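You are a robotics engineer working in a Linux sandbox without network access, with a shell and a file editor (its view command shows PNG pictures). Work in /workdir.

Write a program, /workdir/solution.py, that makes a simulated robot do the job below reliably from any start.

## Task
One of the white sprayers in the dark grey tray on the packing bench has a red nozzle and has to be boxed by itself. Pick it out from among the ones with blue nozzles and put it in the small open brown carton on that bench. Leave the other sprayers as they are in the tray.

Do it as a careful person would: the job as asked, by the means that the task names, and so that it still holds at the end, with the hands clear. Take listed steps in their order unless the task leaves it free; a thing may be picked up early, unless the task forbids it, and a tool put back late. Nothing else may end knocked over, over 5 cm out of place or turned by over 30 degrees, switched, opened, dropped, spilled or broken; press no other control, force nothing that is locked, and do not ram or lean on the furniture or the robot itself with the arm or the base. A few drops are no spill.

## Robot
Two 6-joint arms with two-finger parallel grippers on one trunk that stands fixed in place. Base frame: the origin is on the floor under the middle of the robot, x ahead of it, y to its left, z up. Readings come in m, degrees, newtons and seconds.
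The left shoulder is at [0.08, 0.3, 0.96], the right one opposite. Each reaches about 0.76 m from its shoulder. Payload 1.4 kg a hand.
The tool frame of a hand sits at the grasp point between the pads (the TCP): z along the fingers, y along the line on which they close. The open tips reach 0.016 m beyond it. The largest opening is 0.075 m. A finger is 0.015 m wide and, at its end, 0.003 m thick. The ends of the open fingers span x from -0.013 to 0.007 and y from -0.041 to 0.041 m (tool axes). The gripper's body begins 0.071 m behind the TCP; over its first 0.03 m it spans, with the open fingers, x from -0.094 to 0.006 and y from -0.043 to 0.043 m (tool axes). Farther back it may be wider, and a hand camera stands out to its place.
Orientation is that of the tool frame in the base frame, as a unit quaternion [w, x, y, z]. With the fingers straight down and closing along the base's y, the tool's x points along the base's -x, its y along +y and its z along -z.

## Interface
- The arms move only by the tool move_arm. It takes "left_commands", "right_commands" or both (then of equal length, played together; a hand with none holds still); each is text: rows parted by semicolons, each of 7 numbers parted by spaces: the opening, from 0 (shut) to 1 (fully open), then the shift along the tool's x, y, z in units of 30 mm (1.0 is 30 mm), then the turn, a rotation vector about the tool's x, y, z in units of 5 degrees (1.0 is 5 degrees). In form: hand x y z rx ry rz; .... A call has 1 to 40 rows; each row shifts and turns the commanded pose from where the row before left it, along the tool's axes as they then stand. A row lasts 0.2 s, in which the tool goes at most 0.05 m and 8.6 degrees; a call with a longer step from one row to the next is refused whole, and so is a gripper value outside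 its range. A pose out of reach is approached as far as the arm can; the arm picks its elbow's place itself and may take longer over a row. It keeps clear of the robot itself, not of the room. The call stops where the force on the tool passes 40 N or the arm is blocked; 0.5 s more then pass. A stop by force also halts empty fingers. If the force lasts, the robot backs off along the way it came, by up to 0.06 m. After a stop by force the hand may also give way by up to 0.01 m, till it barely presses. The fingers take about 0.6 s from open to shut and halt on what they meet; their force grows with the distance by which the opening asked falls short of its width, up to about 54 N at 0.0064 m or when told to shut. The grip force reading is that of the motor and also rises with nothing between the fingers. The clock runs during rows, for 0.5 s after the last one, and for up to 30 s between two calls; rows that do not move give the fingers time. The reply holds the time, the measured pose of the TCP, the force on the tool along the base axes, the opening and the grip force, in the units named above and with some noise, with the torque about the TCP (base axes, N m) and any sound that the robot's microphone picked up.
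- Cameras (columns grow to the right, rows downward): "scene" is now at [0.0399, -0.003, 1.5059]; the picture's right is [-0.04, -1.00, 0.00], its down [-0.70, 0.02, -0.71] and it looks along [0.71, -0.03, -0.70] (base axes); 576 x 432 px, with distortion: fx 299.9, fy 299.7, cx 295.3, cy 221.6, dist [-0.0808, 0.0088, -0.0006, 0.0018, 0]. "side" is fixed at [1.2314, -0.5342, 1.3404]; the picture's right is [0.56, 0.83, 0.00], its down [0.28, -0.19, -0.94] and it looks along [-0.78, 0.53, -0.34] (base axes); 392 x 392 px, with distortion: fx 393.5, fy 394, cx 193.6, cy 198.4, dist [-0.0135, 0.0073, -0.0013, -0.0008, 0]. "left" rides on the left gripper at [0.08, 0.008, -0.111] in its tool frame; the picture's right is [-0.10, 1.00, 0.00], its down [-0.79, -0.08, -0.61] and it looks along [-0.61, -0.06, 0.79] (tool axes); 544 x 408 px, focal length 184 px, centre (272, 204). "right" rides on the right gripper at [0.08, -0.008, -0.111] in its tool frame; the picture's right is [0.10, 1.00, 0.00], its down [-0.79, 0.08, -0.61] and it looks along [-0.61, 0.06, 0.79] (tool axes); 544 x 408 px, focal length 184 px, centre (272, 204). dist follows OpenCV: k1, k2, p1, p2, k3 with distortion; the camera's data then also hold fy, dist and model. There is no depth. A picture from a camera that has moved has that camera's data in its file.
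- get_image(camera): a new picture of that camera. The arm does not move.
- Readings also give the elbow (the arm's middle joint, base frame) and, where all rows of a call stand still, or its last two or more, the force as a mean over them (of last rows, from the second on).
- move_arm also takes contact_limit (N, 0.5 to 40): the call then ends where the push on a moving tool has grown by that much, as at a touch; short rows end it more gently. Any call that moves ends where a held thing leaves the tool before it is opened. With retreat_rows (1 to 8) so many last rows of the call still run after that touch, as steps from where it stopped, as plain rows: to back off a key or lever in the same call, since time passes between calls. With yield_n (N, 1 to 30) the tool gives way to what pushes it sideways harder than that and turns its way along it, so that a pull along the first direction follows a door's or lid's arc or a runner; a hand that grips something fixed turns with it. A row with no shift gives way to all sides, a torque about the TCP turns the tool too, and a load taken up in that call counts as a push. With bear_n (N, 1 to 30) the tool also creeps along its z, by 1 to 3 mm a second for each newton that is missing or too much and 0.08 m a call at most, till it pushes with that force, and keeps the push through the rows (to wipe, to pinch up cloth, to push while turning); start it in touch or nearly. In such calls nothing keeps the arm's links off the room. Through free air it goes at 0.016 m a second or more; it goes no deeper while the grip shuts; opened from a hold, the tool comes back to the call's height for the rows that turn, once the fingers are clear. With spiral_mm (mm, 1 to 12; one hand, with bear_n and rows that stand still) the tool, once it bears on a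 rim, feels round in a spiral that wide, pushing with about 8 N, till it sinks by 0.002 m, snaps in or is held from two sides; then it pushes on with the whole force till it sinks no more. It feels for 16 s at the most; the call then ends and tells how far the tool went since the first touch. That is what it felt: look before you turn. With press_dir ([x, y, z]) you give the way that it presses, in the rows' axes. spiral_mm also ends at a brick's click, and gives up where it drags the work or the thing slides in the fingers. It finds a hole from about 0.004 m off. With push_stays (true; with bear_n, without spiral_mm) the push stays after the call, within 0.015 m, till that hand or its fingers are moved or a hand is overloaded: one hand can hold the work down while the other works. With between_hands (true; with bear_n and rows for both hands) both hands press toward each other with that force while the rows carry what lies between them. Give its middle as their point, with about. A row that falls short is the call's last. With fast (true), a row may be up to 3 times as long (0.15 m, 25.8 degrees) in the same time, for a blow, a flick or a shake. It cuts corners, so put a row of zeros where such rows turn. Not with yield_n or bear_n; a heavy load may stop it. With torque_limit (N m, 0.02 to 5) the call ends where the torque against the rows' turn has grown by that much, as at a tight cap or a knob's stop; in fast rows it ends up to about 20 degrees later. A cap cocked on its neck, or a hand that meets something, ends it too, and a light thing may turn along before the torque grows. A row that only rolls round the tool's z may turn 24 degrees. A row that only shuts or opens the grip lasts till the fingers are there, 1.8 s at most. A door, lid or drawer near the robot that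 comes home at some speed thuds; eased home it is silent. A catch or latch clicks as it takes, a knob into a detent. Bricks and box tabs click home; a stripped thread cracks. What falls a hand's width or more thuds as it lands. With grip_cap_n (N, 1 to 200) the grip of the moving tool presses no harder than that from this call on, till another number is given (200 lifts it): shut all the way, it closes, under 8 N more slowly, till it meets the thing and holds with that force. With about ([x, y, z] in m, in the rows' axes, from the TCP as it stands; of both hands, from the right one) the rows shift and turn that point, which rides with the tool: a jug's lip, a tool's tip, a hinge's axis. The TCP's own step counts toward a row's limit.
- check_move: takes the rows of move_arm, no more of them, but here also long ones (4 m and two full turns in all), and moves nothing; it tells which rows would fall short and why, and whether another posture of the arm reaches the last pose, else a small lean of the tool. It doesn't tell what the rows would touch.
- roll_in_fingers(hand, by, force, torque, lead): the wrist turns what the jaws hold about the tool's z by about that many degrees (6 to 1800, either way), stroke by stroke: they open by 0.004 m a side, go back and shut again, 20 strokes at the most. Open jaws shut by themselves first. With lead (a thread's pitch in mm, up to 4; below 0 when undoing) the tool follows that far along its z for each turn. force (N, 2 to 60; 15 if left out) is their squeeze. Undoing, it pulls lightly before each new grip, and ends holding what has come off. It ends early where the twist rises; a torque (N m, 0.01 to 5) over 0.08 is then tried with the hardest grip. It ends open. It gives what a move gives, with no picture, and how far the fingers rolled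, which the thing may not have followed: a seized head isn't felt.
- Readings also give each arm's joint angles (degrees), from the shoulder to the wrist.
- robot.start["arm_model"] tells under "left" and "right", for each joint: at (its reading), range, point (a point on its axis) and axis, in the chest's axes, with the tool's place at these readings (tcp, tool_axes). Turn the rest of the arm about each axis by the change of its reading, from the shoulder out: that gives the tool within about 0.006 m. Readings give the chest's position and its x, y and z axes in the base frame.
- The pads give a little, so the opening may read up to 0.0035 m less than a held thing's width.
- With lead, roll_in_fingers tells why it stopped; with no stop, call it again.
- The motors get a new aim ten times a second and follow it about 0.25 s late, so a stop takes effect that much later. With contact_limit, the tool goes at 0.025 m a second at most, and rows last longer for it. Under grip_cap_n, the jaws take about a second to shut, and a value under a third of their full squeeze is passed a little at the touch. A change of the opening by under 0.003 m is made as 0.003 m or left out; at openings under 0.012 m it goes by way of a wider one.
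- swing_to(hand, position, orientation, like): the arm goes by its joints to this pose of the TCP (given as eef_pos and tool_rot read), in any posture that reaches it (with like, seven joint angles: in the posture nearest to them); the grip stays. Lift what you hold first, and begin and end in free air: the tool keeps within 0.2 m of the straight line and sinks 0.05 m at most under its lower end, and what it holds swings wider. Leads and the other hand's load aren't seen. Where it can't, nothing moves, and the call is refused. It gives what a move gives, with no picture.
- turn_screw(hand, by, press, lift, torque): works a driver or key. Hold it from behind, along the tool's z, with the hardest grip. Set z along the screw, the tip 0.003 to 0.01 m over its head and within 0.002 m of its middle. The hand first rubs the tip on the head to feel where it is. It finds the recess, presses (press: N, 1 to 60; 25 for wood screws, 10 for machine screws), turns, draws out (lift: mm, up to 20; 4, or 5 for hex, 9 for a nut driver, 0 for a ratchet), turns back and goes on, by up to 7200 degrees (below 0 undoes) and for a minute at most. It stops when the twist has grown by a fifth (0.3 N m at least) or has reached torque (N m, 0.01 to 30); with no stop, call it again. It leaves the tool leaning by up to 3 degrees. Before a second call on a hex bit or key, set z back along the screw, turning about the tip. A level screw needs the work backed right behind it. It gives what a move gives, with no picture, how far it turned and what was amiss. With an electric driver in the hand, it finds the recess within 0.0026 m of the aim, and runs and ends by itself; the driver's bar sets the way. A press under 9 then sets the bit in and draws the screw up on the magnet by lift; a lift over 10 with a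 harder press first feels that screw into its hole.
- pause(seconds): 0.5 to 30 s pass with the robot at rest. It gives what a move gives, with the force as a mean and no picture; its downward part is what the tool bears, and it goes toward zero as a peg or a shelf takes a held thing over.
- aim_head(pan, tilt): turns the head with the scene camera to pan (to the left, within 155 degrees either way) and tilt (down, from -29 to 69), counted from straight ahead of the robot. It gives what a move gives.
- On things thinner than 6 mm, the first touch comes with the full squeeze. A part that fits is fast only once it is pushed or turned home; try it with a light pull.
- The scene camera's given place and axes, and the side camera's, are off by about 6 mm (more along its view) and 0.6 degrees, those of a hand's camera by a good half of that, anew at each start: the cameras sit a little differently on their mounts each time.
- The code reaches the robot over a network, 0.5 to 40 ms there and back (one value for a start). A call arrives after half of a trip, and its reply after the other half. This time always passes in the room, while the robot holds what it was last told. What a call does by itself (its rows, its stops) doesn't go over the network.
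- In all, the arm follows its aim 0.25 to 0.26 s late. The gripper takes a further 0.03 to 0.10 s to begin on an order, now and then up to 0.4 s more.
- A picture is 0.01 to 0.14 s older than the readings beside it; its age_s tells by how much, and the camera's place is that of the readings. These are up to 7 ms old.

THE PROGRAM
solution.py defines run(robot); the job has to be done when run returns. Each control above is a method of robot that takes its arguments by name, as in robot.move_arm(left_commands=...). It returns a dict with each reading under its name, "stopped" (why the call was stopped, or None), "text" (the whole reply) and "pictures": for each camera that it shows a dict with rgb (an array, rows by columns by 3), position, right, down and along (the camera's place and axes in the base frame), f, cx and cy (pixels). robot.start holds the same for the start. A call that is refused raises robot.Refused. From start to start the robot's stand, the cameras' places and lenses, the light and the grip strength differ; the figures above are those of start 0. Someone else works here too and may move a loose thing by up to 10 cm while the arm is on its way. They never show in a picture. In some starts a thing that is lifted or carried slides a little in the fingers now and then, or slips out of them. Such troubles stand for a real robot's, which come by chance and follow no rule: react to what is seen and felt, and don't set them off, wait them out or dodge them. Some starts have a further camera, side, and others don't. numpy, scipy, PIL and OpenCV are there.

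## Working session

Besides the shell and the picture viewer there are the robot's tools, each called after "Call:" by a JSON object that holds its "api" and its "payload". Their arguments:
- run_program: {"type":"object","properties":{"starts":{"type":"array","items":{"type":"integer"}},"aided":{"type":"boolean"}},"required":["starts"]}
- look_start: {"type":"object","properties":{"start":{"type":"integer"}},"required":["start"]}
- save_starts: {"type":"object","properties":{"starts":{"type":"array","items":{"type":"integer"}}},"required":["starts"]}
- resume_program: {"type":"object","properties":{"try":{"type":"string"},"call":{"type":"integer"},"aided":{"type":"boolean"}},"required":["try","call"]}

Start 0 reads:
time_s: 0.0
left_eef_pos: [0.3063, 0.3019, 0.8851]
left_tool_rot: [0.002, 0.001, 1.0, 0.002]
left_wrist_force: [0.1, 1.1, 0.1]
left_moment: [0.02, 0.02, -0.01]
left_gripper_width: 0.0749
left_finger_force: 0.0
left_joint angles: [-0.2, 7.9, 0.0, 118.3, 53.7, 90.2, -0.3]
left_elbow: [0.1162, 0.3, 1.2219]
right_eef_pos: [0.3065, -0.3, 0.8847]
right_tool_rot: [0.002, -0.005, 1.0, -0.004]
right_wrist_force: [-0.1, 1.1, 0.1]
right_moment: [-0.02, -0.03, 0.02]
right_gripper_width: 0.0749
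right_finger_force: 0.1
right_joint angles: [0.3, 7.9, 0.0, 118.3, 53.6, 90.4, -0.3]
right_elbow: [0.1158, -0.3, 1.2209]
chest position: [-0.0001, -0.0001, 0.9601]
chest axes: [[1.0, 0.0, 0.0], [0.0, 1.0, 0.0], [0.0, 0.0, 1.0]]
head pan, tilt: [-2.0, 44.4]
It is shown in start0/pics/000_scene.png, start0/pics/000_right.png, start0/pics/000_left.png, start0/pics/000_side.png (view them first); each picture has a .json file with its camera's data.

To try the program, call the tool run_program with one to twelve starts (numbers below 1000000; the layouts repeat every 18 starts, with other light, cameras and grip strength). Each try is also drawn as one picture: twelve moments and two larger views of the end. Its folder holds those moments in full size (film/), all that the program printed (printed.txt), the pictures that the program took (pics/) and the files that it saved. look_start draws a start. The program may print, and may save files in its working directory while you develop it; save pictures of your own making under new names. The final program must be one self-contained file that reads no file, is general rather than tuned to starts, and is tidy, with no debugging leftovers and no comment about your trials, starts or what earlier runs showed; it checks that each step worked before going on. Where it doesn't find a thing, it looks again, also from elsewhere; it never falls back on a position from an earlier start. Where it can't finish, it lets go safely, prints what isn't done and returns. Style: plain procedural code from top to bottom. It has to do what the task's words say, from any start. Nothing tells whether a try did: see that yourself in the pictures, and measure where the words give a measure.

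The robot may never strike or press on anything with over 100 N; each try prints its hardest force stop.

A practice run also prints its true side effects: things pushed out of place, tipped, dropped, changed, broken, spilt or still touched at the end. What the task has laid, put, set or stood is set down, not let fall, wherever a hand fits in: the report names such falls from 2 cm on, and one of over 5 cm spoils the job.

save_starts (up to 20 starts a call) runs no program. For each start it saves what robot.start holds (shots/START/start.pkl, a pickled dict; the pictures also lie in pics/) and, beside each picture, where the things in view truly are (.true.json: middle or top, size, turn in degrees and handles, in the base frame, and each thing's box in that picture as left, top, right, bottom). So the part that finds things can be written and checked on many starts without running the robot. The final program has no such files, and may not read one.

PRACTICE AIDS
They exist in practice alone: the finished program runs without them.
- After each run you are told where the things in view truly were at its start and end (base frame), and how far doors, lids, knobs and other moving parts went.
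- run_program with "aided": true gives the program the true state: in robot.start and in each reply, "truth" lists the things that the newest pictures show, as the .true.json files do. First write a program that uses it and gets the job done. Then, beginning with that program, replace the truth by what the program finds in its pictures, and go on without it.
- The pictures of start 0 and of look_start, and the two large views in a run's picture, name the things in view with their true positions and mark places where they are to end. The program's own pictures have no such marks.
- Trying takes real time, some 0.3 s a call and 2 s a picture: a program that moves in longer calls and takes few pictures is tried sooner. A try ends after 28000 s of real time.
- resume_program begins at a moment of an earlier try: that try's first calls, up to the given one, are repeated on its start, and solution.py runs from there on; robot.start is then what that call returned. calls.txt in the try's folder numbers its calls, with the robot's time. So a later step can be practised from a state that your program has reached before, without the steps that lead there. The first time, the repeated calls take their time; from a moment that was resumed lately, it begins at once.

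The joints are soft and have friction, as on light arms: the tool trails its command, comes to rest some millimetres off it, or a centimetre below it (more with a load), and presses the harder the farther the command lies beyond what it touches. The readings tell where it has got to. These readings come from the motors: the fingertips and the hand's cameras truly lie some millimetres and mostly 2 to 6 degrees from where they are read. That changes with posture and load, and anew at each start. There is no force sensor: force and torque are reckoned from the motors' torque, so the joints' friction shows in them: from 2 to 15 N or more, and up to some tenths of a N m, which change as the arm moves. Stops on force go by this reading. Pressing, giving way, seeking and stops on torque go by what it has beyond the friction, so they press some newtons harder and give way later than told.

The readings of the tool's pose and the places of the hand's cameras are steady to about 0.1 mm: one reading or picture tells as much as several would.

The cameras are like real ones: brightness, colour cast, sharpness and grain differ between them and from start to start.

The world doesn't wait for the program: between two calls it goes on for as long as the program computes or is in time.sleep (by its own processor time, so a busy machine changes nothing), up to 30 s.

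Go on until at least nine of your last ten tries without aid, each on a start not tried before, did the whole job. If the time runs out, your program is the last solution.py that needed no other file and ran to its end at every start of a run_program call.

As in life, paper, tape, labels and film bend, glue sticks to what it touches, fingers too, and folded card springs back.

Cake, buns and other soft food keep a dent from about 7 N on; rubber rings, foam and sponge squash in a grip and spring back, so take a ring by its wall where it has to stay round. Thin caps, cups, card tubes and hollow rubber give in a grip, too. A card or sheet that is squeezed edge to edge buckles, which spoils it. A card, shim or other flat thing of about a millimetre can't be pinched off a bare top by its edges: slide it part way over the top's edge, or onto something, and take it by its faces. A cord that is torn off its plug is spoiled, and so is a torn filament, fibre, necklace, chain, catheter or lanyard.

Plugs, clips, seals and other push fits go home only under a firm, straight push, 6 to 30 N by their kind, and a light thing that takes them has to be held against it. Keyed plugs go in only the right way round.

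```bash
cd /workdir; ls -laR . | head -50; for f in start0/pics/*.json; do echo $f; cat $f; echo; done; python3 -V; nproc; free -g
```

```text
.:
total 16
drwxr-xr-x  4 agent agent 4096 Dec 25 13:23 .
drwxr-xr-x 22 root  root  4096 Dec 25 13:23 ..
drwxr-xr-x  2 agent agent 4096 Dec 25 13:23 pics
drwxr-xr-x  3 agent agent 4096 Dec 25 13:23 start0

./pics:
total 8
drwxr-xr-x 2 agent agent 4096 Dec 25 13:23 .
drwxr-xr-x 4 agent agent 4096 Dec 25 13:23 ..

./start0:
total 12
drwxr-xr-x 3 agent agent 4096 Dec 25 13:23 .
drwxr-xr-x 4 agent agent 4096 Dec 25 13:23 ..
drwxr-xr-x 2 agent agent 4096 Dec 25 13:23 pics

./start0/pics:
total 1228
drwxr-xr-x 2 agent agent   4096 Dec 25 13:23 .
drwxr-xr-x 3 agent agent   4096 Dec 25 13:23 ..
-rw-r--r-- 1 agent agent    198 Jan  1  1970 000_left.json
-rw-r--r-- 1 agent agent 287268 Jan  1  1970 000_left.png
-rw-r--r-- 1 agent agent    196 Jan  1  1970 000_right.json
-rw-r--r-- 1 agent agent 272527 Jan  1  1970 000_right.png
-rw-r--r-- 1 agent agent    278 Jan  1  1970 000_scene.json
-rw-r--r-- 1 agent agent 448501 Jan  1  1970 000_scene.png
-rw-r--r-- 1 agent agent    278 Jan  1  1970 000_side.json
-rw-r--r-- 1 agent agent 217085 Jan  1  1970 000_side.png
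start0/pics/000_left.json
{"position": [0.2249, 0.309, 0.9951], "right": [0.0988, 0.9951, 0.0038], "down": [0.7856, -0.0804, 0.6134], "along": [0.6107, -0.0577, -0.7897], "f": 184.5, "cx": 272.0, "cy": 204.0, "age_s": 0.096}
start0/pics/000_right.json
{"position": [0.226, -0.3081, 0.9955], "right": [-0.1076, 0.9942, -0.0079], "down": [0.785, 0.0898, 0.6129], "along": [0.61, 0.0597, -0.7902], "f": 184.5, "cx": 272.0, "cy": 204.0, "age_s": 0.089}
start0/pics/000_scene.json
{"position": [0.0399, -0.003, 1.5059], "right": [-0.0355, -0.9994, 0.0], "down": [-0.6989, 0.0248, -0.7148], "along": [0.7143, -0.0254, -0.6993], "f": 299.9, "cx": 295.3, "cy": 221.6, "fy": 299.7, "dist": [-0.0808, 0.0088, -0.0006, 0.0018, 0], "model": "radial", "age_s": 0.084}
start0/pics/000_side.json
{"position": [1.2314, -0.5342, 1.3404], "right": [0.5585, 0.8295, 0.0], "down": [0.2797, -0.1883, -0.9414], "along": [-0.7809, 0.5258, -0.3372], "f": 393.5, "cx": 193.6, "cy": 198.4, "fy": 394.0, "dist": [-0.0135, 0.0073, -0.0013, -0.0008, 0], "model": "radial", "age_s": 0.094}
Python 3.13.15
2
               total        used        free      shared  buff/cache   available
Mem:               3           0           3           0           0           3
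Swap:              0           0           0
```

View /workdir/start0/pics/000_scene.png

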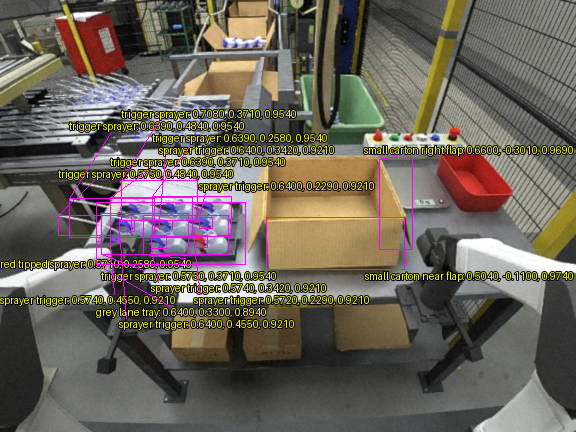

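View /workdir/start0/pics/000_right.png

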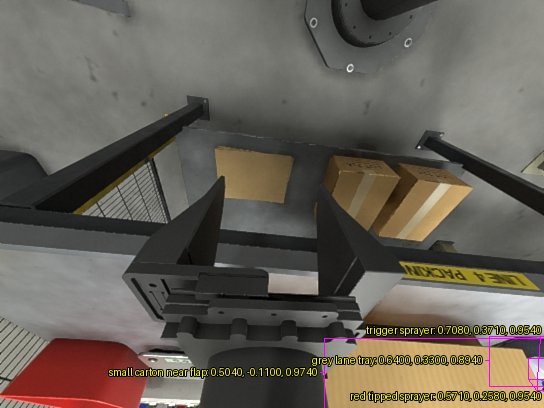

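View /workdir/start0/pics/000_left.png

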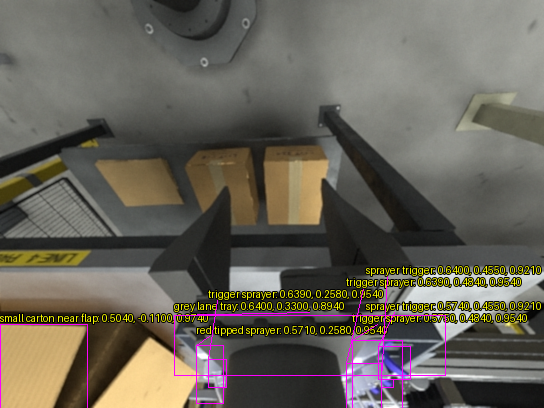

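View /workdir/start0/pics/000_side.png

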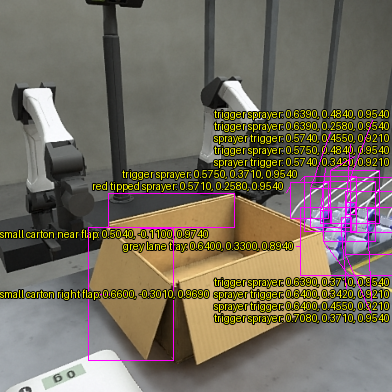

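Call:
{"api": "save_starts", "payload": {"starts": [0,1,2,3,4,5,6,7,8,9,10,11,12,13,14,15,16,17]}}

```text
shots/0: start.pkl, pics/000_scene.true.json, pics/000_right.true.json, pics/000_left.true.json, pics/000_side.true.json
shots/1: start.pkl, pics/000_scene.true.json, pics/000_right.true.json, pics/000_left.true.json, pics/000_side.true.json
shots/2: start.pkl, pics/000_scene.true.json, pics/000_right.true.json, pics/000_left.true.json, pics/000_side.true.json
shots/3: start.pkl, pics/000_scene.true.json, pics/000_right.true.json, pics/000_left.true.json, pics/000_side.true.json
shots/4: start.pkl, pics/000_scene.true.json, pics/000_right.true.json, pics/000_left.true.json, pics/000_side.true.json
shots/5: start.pkl, pics/000_scene.true.json, pics/000_right.true.json, pics/000_left.true.json, pics/000_side.true.json
shots/6: start.pkl, pics/000_scene.true.json, pics/000_right.true.json, pics/000_left.true.json, pics/000_side.true.json
shots/7: start.pkl, pics/000_scene.true.json, pics/000_right.true.json, pics/000_left.true.json, pics/000_side.true.json
shots/8: start.pkl, pics/000_scene.true.json, pics/000_right.true.json, pics/000_left.true.json, pics/000_side.true.json
shots/9: start.pkl, pics/000_scene.true.json, pics/000_right.true.json, pics/000_left.true.json, pics/000_side.true.json
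shots/10: start.pkl, pics/000_scene.true.json, pics/000_right.true.json, pics/000_left.true.json, pics/000_side.true.json
shots/11: start.pkl, pics/000_scene.true.json, pics/000_right.true.json, pics/000_left.true.json, pics/000_side.true.json
shots/12: start.pkl, pics/000_scene.true.json, pics/000_right.true.json, pics/000_left.true.json, pics/000_side.true.json
shots/13: start.pkl, pics/000_scene.true.json, pics/000_right.true.json, pics/000_left.true.json, pics/000_side.true.json
shots/14: start.pkl, pics/000_scene.true.json, pics/000_right.true.json, pics/000_left.true.json, pics/000_side.true.json
shots/15: start.pkl, pics/000_scene.true.json, pics/000_right.true.json, pics/000_left.true.json, pics/000_side.true.json
shots/16: start.pkl, pics/000_scene.true.json, pics/000_right.true.json, pics/000_left.true.json, pics/000_side.true.json
shots/17: start.pkl, pics/000_scene.true.json, pics/000_right.true.json, pics/000_left.true.json, pics/000_side.true.json
```

```bash
cd /workdir; ls shots/0 shots/0/pics; cat shots/0/pics/000_scene.true.json; echo; python3 -c "
import pickle
d=pickle.load(open('shots/0/start.pkl','rb'))
for k,v in d.items():
    if k=='pictures':
        for c,p in v.items(): print(c,{a:(b.shape if a=='rgb' else b) for a,b in p.items()})
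    else: print(k,':',v)
"; pip list 2>/dev/null
```

```text
shots/0:
pics
start.pkl

shots/0/pics:
000_left.json
000_left.png
000_left.true.json
000_right.json
000_right.png
000_right.true.json
000_scene.json
000_scene.png
000_scene.true.json
000_side.json
000_side.png
000_side.true.json
{"time_s": 0.0, "things": [{"name": "red tipped sprayer", "centre": [0.571, 0.258, 0.954], "size": [0.188, 0.029, 0.14], "yaw": -88.0, "tilt": 0, "foot_top_z": [0.884, 1.024], "box": [143, 215, 228, 254]}, {"name": "trigger sprayer", "centre": [0.575, 0.371, 0.954], "size": [0.188, 0.029, 0.14], "yaw": -92.0, "tilt": 0, "foot_top_z": [0.884, 1.024], "box": [101, 213, 188, 254]}, {"name": "sprayer trigger", "centre": [0.574, 0.342, 0.921], "moves": "turns", "axis": [1.0, -0.03, 0.0], "pivot": [0.574, 0.332, 0.904], "now": -0.0, "shut_open": [0.0, 20.0], "box": [151, 235, 166, 248]}, {"name": "sprayer trigger", "centre": [0.572, 0.229, 0.921], "moves": "turns", "axis": [1.0, 0.03, 0.0], "pivot": [0.572, 0.219, 0.904], "now": -0.0, "shut_open": [0.0, 20.0], "box": [194, 235, 207, 247]}, {"name": "small carton near flap", "centre": [0.504, -0.11, 0.974], "handles": [[0.485, -0.11, 0.926]], "moves": "turns", "axis": [0.0, -1.0, 0.0], "pivot": [0.528, -0.11, 1.032], "now": 158.0, "shut_open": [-90.0, 158.0], "box": [266, 217, 404, 269]}, {"name": "trigger sprayer", "centre": [0.575, 0.484, 0.954], "size": [0.188, 0.029, 0.14], "yaw": -92.0, "tilt": 0, "foot_top_z": [0.884, 1.024], "box": [58, 215, 131, 235]}, {"name": "sprayer trigger", "centre": [0.574, 0.455, 0.921], "moves": "turns", "axis": [1.0, -0.03, 0.0], "pivot": [0.574, 0.445, 0.904], "now": -0.0, "shut_open": [0.0, 20.0], "box": [110, 235, 119, 243]}, {"name": "trigger sprayer", "centre": [0.639, 0.371, 0.954], "size": [0.188, 0.029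, 0.14], "yaw": -89.0, "tilt": 0, "foot_top_z": [0.884, 1.024], "box": [110, 197, 192, 237]}, {"name": "grey lane tray", "centre": [0.64, 0.33, 0.894], "size": [0.41, 0.21, 0.028], "yaw": -90.0, "tilt": 0, "foot_top_z": [0.88, 0.908], "box": [96, 202, 245, 264]}, {"name": "sprayer trigger", "centre": [0.64, 0.342, 0.921], "moves": "turns", "axis": [1.0, 0.02, 0.0], "pivot": [0.64, 0.332, 0.904], "now": -0.0, "shut_open": [0.0, 20.0], "box": [159, 220, 172, 229]}, {"name": "sprayer trigger", "centre": [0.64, 0.229, 0.921], "moves": "turns", "axis": [1.0, 0.02, 0.0], "pivot": [0.64, 0.219, 0.904], "now": -0.0, "shut_open": [0.0, 20.0], "box": [199, 217, 212, 228]}, {"name": "trigger sprayer", "centre": [0.639, 0.258, 0.954], "size": [0.188, 0.029, 0.14], "yaw": -89.0, "tilt": 0, "foot_top_z": [0.884, 1.024], "box": [152, 196, 231, 236]}, {"name": "trigger sprayer", "centre": [0.639, 0.484, 0.954], "size": [0.188, 0.029, 0.14], "yaw": -89.0, "tilt": 0, "foot_top_z": [0.884, 1.024], "box": [69, 198, 154, 237]}, {"name": "small carton right flap", "centre": [0.66, -0.301, 0.969], "handles": [[0.66, -0.32, 0.921]], "moves": "turns", "axis": [1.0, 0.0, 0.0], "pivot": [0.66, -0.277, 1.027], "now": 158.0, "shut_open": [-90.0, 158.0], "box": [379, 159, 412, 249]}, {"name": "sprayer trigger", "centre": [0.64, 0.455, 0.921], "moves": "turns", "axis": [1.0, 0.02, 0.0], "pivot": [0.64, 0.445, 0.904], "now": -0.0, "shut_open": [0.0, 20.0], "box": [119, 220, 134, 231]}, {"name": "trigger sprayer", "centre": [0.708, 0.371, 0.954], "size": [0.188, 0.029, 0.14], "yaw": -91.0, "tilt": 0, "foot_top_z": [0.884, 1.024], "box": [121, 180, 197, 220]}]}
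stopped : None
text : time_s: 0.0
left_eef_pos: [0.3063, 0.3019, 0.8851]
left_tool_rot: [0.002, 0.001, 1.0, 0.002]
left_wrist_force: [0.1, 1.1, 0.1]
left_moment: [0.02, 0.02, -0.01]
left_gripper_width: 0.0749
left_finger_force: 0.0
left_joint angles: [-0.2, 7.9, 0.0, 118.3, 53.7, 90.2, -0.3]
left_elbow: [0.1162, 0.3, 1.2219]
right_eef_pos: [0.3065, -0.3, 0.8847]
right_tool_rot: [0.002, -0.005, 1.0, -0.004]
right_wrist_force: [-0.1, 1.1, 0.1]
right_moment: [-0.02, -0.03, 0.02]
right_gripper_width: 0.0749
right_finger_force: 0.1
right_joint angles: [0.3, 7.9, 0.0, 118.3, 53.6, 90.4, -0.3]
right_elbow: [0.1158, -0.3, 1.2209]
chest position: [-0.0001, -0.0001, 0.9601]
chest axes: [[1.0, 0.0, 0.0], [0.0, 1.0, 0.0], [0.0, 0.0, 1.0]]
head pan, tilt: [-2.0, 44.4]
time_s : 0.0
left_eef_pos : [0.3063, 0.3019, 0.8851]
left_tool_rot : [0.002, 0.001, 1.0, 0.002]
left_wrist_force : [0.1, 1.1, 0.1]
left_moment : [0.02, 0.02, -0.01]
left_gripper_width : 0.0749
left_finger_force : 0.0
left_joint angles : [-0.2, 7.9, 0.0, 118.3, 53.7, 90.2, -0.3]
left_elbow : [0.1162, 0.3, 1.2219]
right_eef_pos : [0.3065, -0.3, 0.8847]
right_tool_rot : [0.002, -0.005, 1.0, -0.004]
right_wrist_force : [-0.1, 1.1, 0.1]
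right_moment : [-0.02, -0.03, 0.02]
right_gripper_width : 0.0749
right_finger_force : 0.1
right_joint angles : [0.3, 7.9, 0.0, 118.3, 53.6, 90.4, -0.3]
right_elbow : [0.1158, -0.3, 1.2209]
chest position : [-0.0001, -0.0001, 0.9601]
chest axes : [[1.0, 0.0, 0.0], [0.0, 1.0, 0.0], [0.0, 0.0, 1.0]]
head pan, tilt : [-2.0, 44.4]
scene {'position': array([ 0.0399, -0.003 ,  1.5059]), 'right': array([-0.0355, -0.9994,  0.    ]), 'down': array([-0.6989,  0.0248, -0.7148]), 'along': array([ 0.7143, -0.0254, -0.6993]), 'f': 299.9, 'cx': 295.3, 'cy': 221.6, 'fy': 299.7, 'dist': array([-0.0808,  0.0088, -0.0006,  0.0018,  0.    ]), 'model': 'radial', 'age_s': 0.084, 'rgb': (432, 576, 3)}
right {'position': array([ 0.226 , -0.3081,  0.9955]), 'right': array([-0.1076,  0.9942, -0.0079]), 'down': array([0.785 , 0.0898, 0.6129]), 'along': array([ 0.61  ,  0.0597, -0.7902]), 'f': 184.5, 'cx': 272.0, 'cy': 204.0, 'age_s': 0.089, 'rgb': (408, 544, 3)}
left {'position': array([0.2249, 0.309 , 0.9951]), 'right': array([0.0988, 0.9951, 0.0038]), 'down': array([ 0.7856, -0.0804,  0.6134]), 'along': array([ 0.6107, -0.0577, -0.7897]), 'f': 184.5, 'cx': 272.0, 'cy': 204.0, 'age_s': 0.096, 'rgb': (408, 544, 3)}
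side {'position': array([ 1.2314, -0.5342,  1.3404]), 'right': array([0.5585, 0.8295, 0.    ]), 'down': array([ 0.2797, -0.1883, -0.9414]), 'along': array([-0.7809,  0.5258, -0.3372]), 'f': 393.5, 'cx': 193.6, 'cy': 198.4, 'fy': 394.0, 'dist': array([-0.0135,  0.0073, -0.0013, -0.0008,  0.    ]), 'model': 'radial', 'age_s': 0.094, 'rgb': (392, 392, 3)}
arm_model : {'left': {'at': [-0.22, 7.87, 0.0, 118.25, 53.69, 90.22, -0.31], 'range': [[-148.0, 173.0], [-88.0, 118.0], [0.0, 0.0], [2.0, 175.0], [-88.0, 88.0], [2.0, 178.0], [-118.0, 118.0]], 'point': [[0.06, 0.3, -0.0409], [0.08, 0.3001, 0.0], [0.08, 0.3001, 0.0], [0.1162, 0.3002, 0.2615], [0.3494, 0.3011, 0.1655], [0.3892, 0.3012, 0.0917], [0.3498, 0.3012, 0.0562]], 'axis': [[0.0, 0.0, -1.0], [-0.0038, 1.0, 0.0], [0.0, 0.0, 0.0], [-0.0038, 1.0, 0.0], [-0.0038, 1.0, 0.0], [1.0, 0.0038, 0.0032], [-0.0032, -0.0038, 1.0]], 'slides': [False, False, False, False, False, False, False], 'tcp': [0.3062, 0.3018, -0.0749], 'tool_axes': [[-1.0, 0.0016, -0.0032], [0.0016, 1.0, 0.0038], [0.0032, 0.0038, -1.0]]}, 'right': {'at': [0.29, 7.94, 0.0, 118.3, 53.57, 90.44, -0.27], 'range': [[-148.0, 173.0], [-88.0, 118.0], [0.0, 0.0], [2.0, 175.0], [-88.0, 88.0], [2.0, 178.0], [-118.0, 118.0]], 'point': [[0.06, -0.3, -0.0409], [0.08, -0.2999, 0.0], [0.08, -0.2999, 0.0], [0.1165, -0.2997, 0.2615], [0.3495, -0.2985, 0.165], [0.3893, -0.2984, 0.0911], [0.3499, -0.2988, 0.0557]], 'axis': [[0.0, 0.0, 1.0], [-0.005, 1.0, 0.0], [0.0, 0.0, 0.0], [-0.005, 1.0, 0.0], [-0.005, 1.0, 0.0], [-1.0, -0.005, -0.0032], [0.0032, -0.0076, -1.0]], 'slides': [False, False, False, False, False, False, False], 'tcp': [0.3063, -0.3002, -0.0754], 'tool_axes': [[-0.9999, -0.0097, -0.0032], [-0.0097, 0.9999, -0.0077], [0.0032, -0.0076, -1.0]]}}
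```

```bash
cd /workdir; mkdir -p v; python3 -c "
import pickle,numpy as np
from PIL import Image
for g in range(3):
    W=Image.new('RGB',(576*3,432*2))
    for i in range(6):
        d=pickle.load(open(f'shots/{g*6+i}/start.pkl','rb'))
        W.paste(Image.fromarray(d['pictures']['scene']['rgb']),(576*(i%3),432*(i//3)))
    W.save(f'v/m{g}.png')
"
```

```text
(no output)
```

View /workdir/v/m0.png

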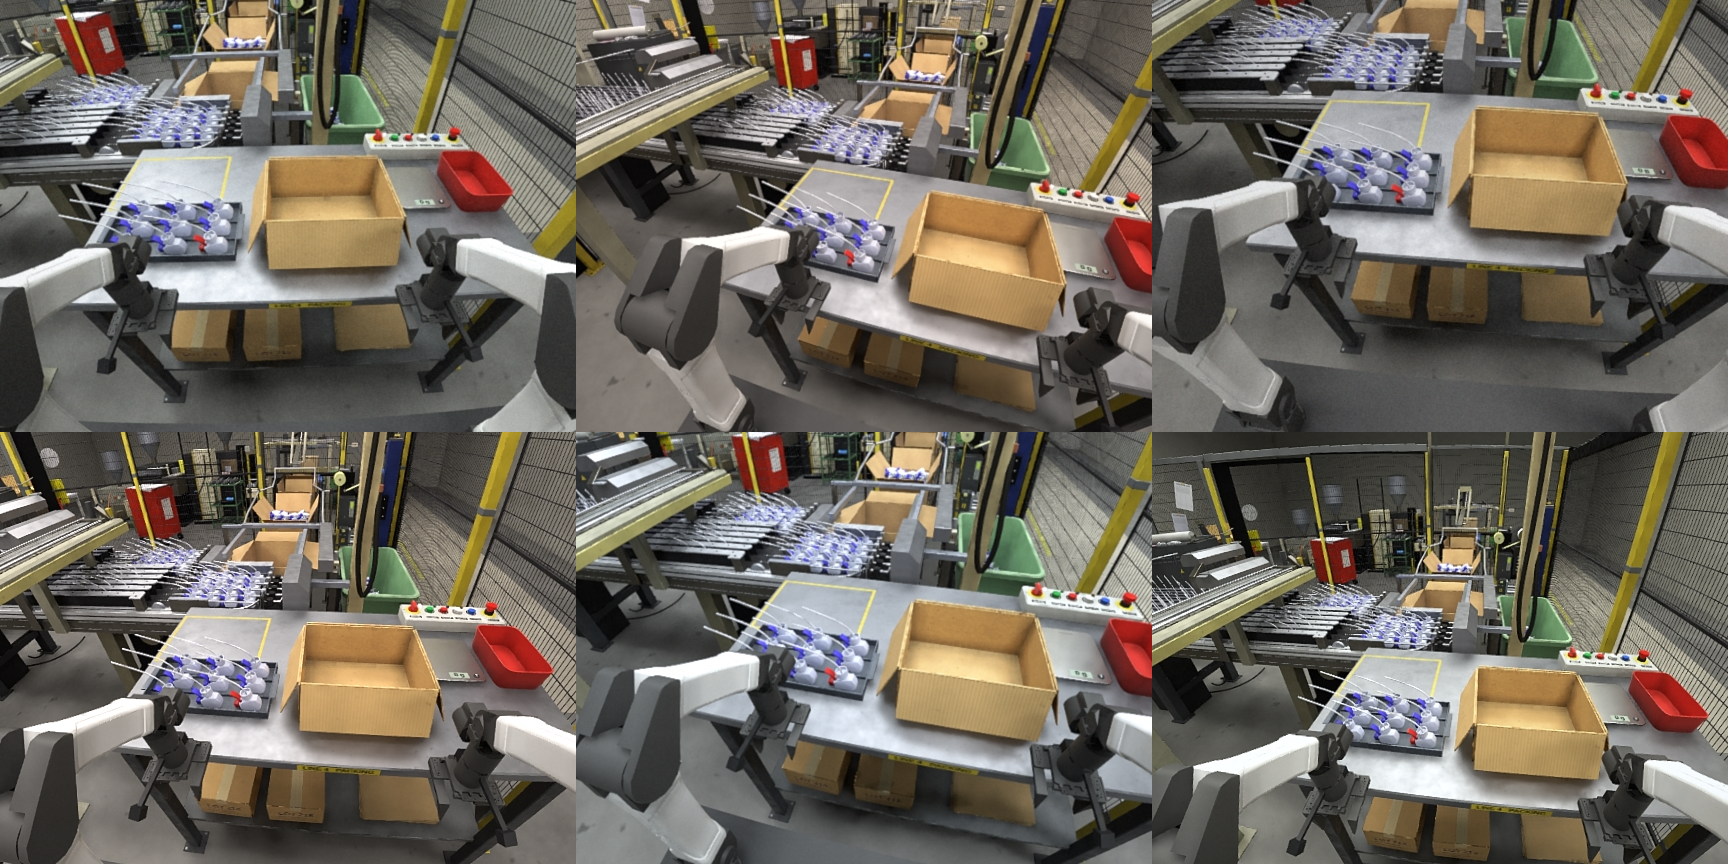

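View /workdir/v/m1.png

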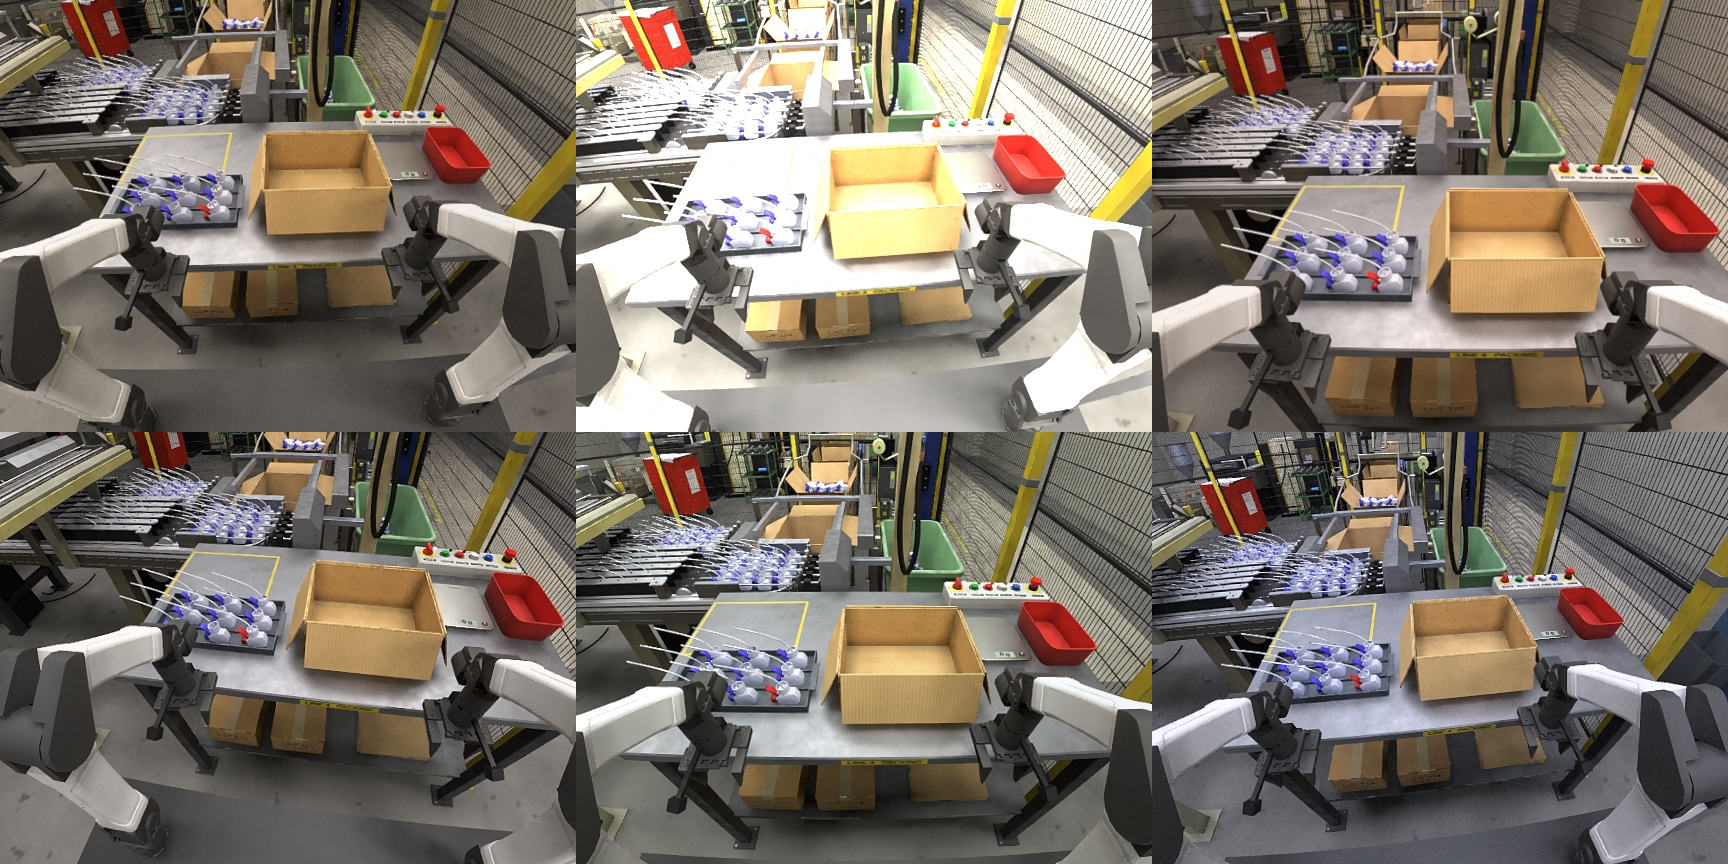

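View /workdir/v/m2.png

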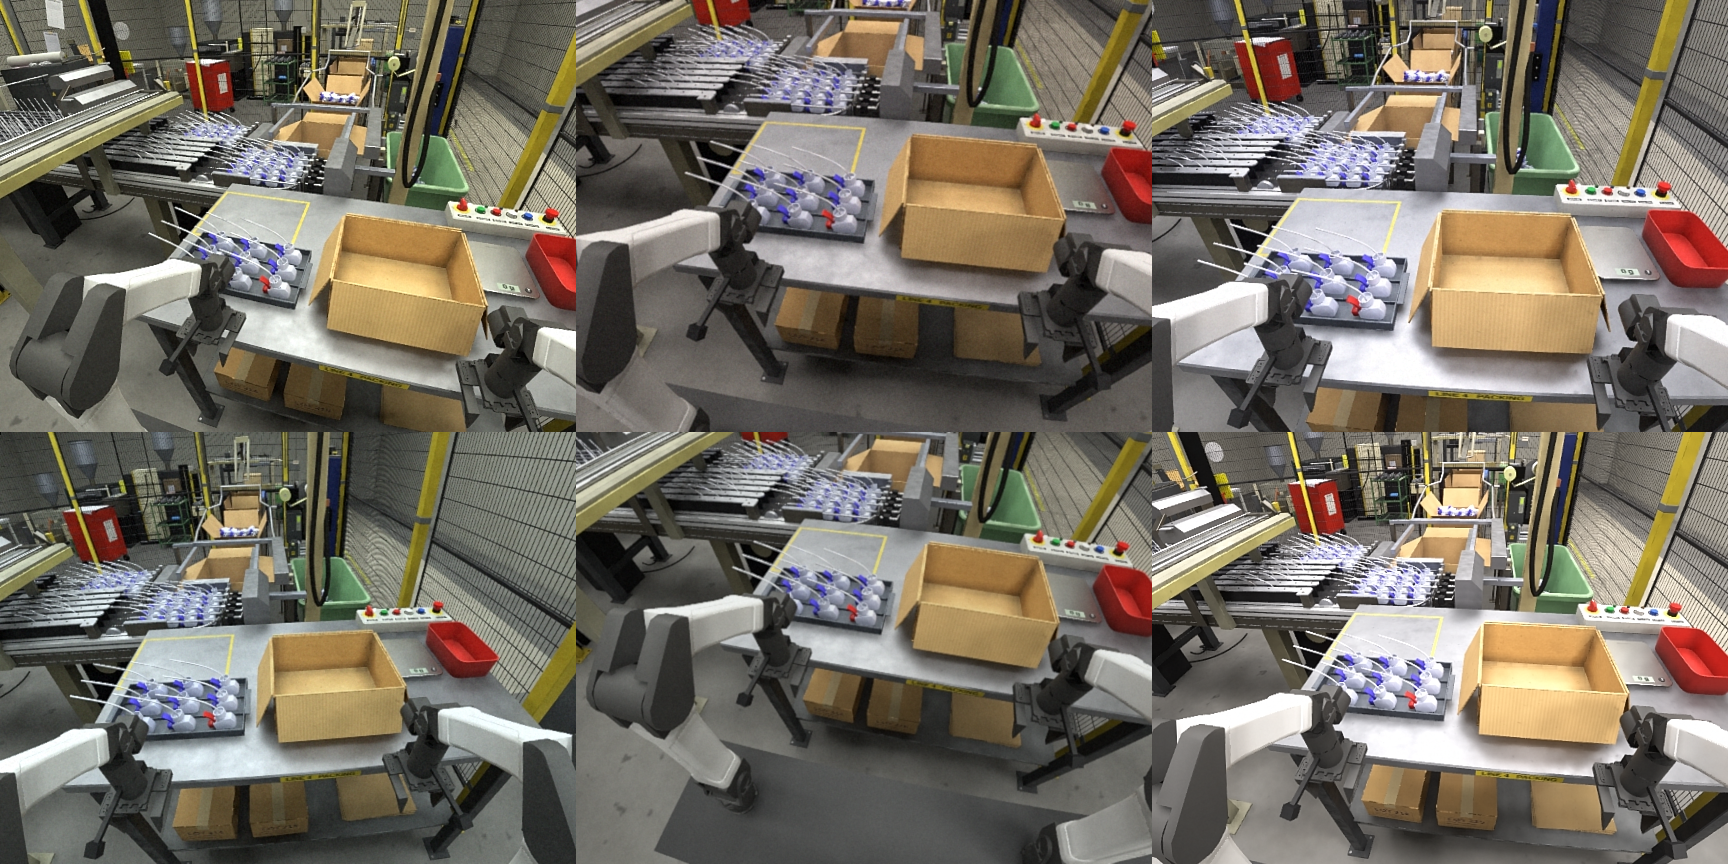

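```bash
cd /workdir; python3 -c "
import pickle,json,glob
for s in range(18):
    d=pickle.load(open(f'shots/{s}/start.pkl','rb'))
    T={}
    for f in glob.glob(f'shots/{s}/pics/*.true.json'):
        for t in json.load(open(f))['things']:
            T[(t['name'],tuple(t['centre']))]=t
    p=d['pictures']['scene']
    print(s,d['head pan, tilt'],p['position'],p['f'],p['rgb'].shape,list(d['pictures']),d['left_eef_pos'],d['chest position'])
    for k,t in sorted(T.items()):
        if k[0] not in('trigger sprayer','sprayer trigger'): print('    ',k,t.get('size'),t.get('yaw'),t.get('foot_top_z'),t.get('pivot'),t.get('now'))
"
```

```text
0 [-2.0, 44.4] [ 0.0399 -0.003   1.5059] 299.9 (432, 576, 3) ['scene', 'right', 'left', 'side'] [0.3063, 0.3019, 0.8851] [-0.0001, -0.0001, 0.9601]
     ('grey lane tray', (0.64, 0.33, 0.894)) [0.41, 0.21, 0.028] -90.0 [0.88, 0.908] None None
     ('red tipped sprayer', (0.571, 0.258, 0.954)) [0.188, 0.029, 0.14] -88.0 [0.884, 1.024] None None
     ('small carton near flap', (0.504, -0.11, 0.974)) None None None [0.528, -0.11, 1.032] 158.0
     ('small carton right flap', (0.66, -0.301, 0.969)) None None None [0.66, -0.277, 1.027] 158.0Traceback (most recent call last):
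  File "<string>", line 8, in <module>
    T[(t['name'],tuple(t['centre']))]=t
                       ~^^^^^^^^^^
KeyError: 'centre'
```

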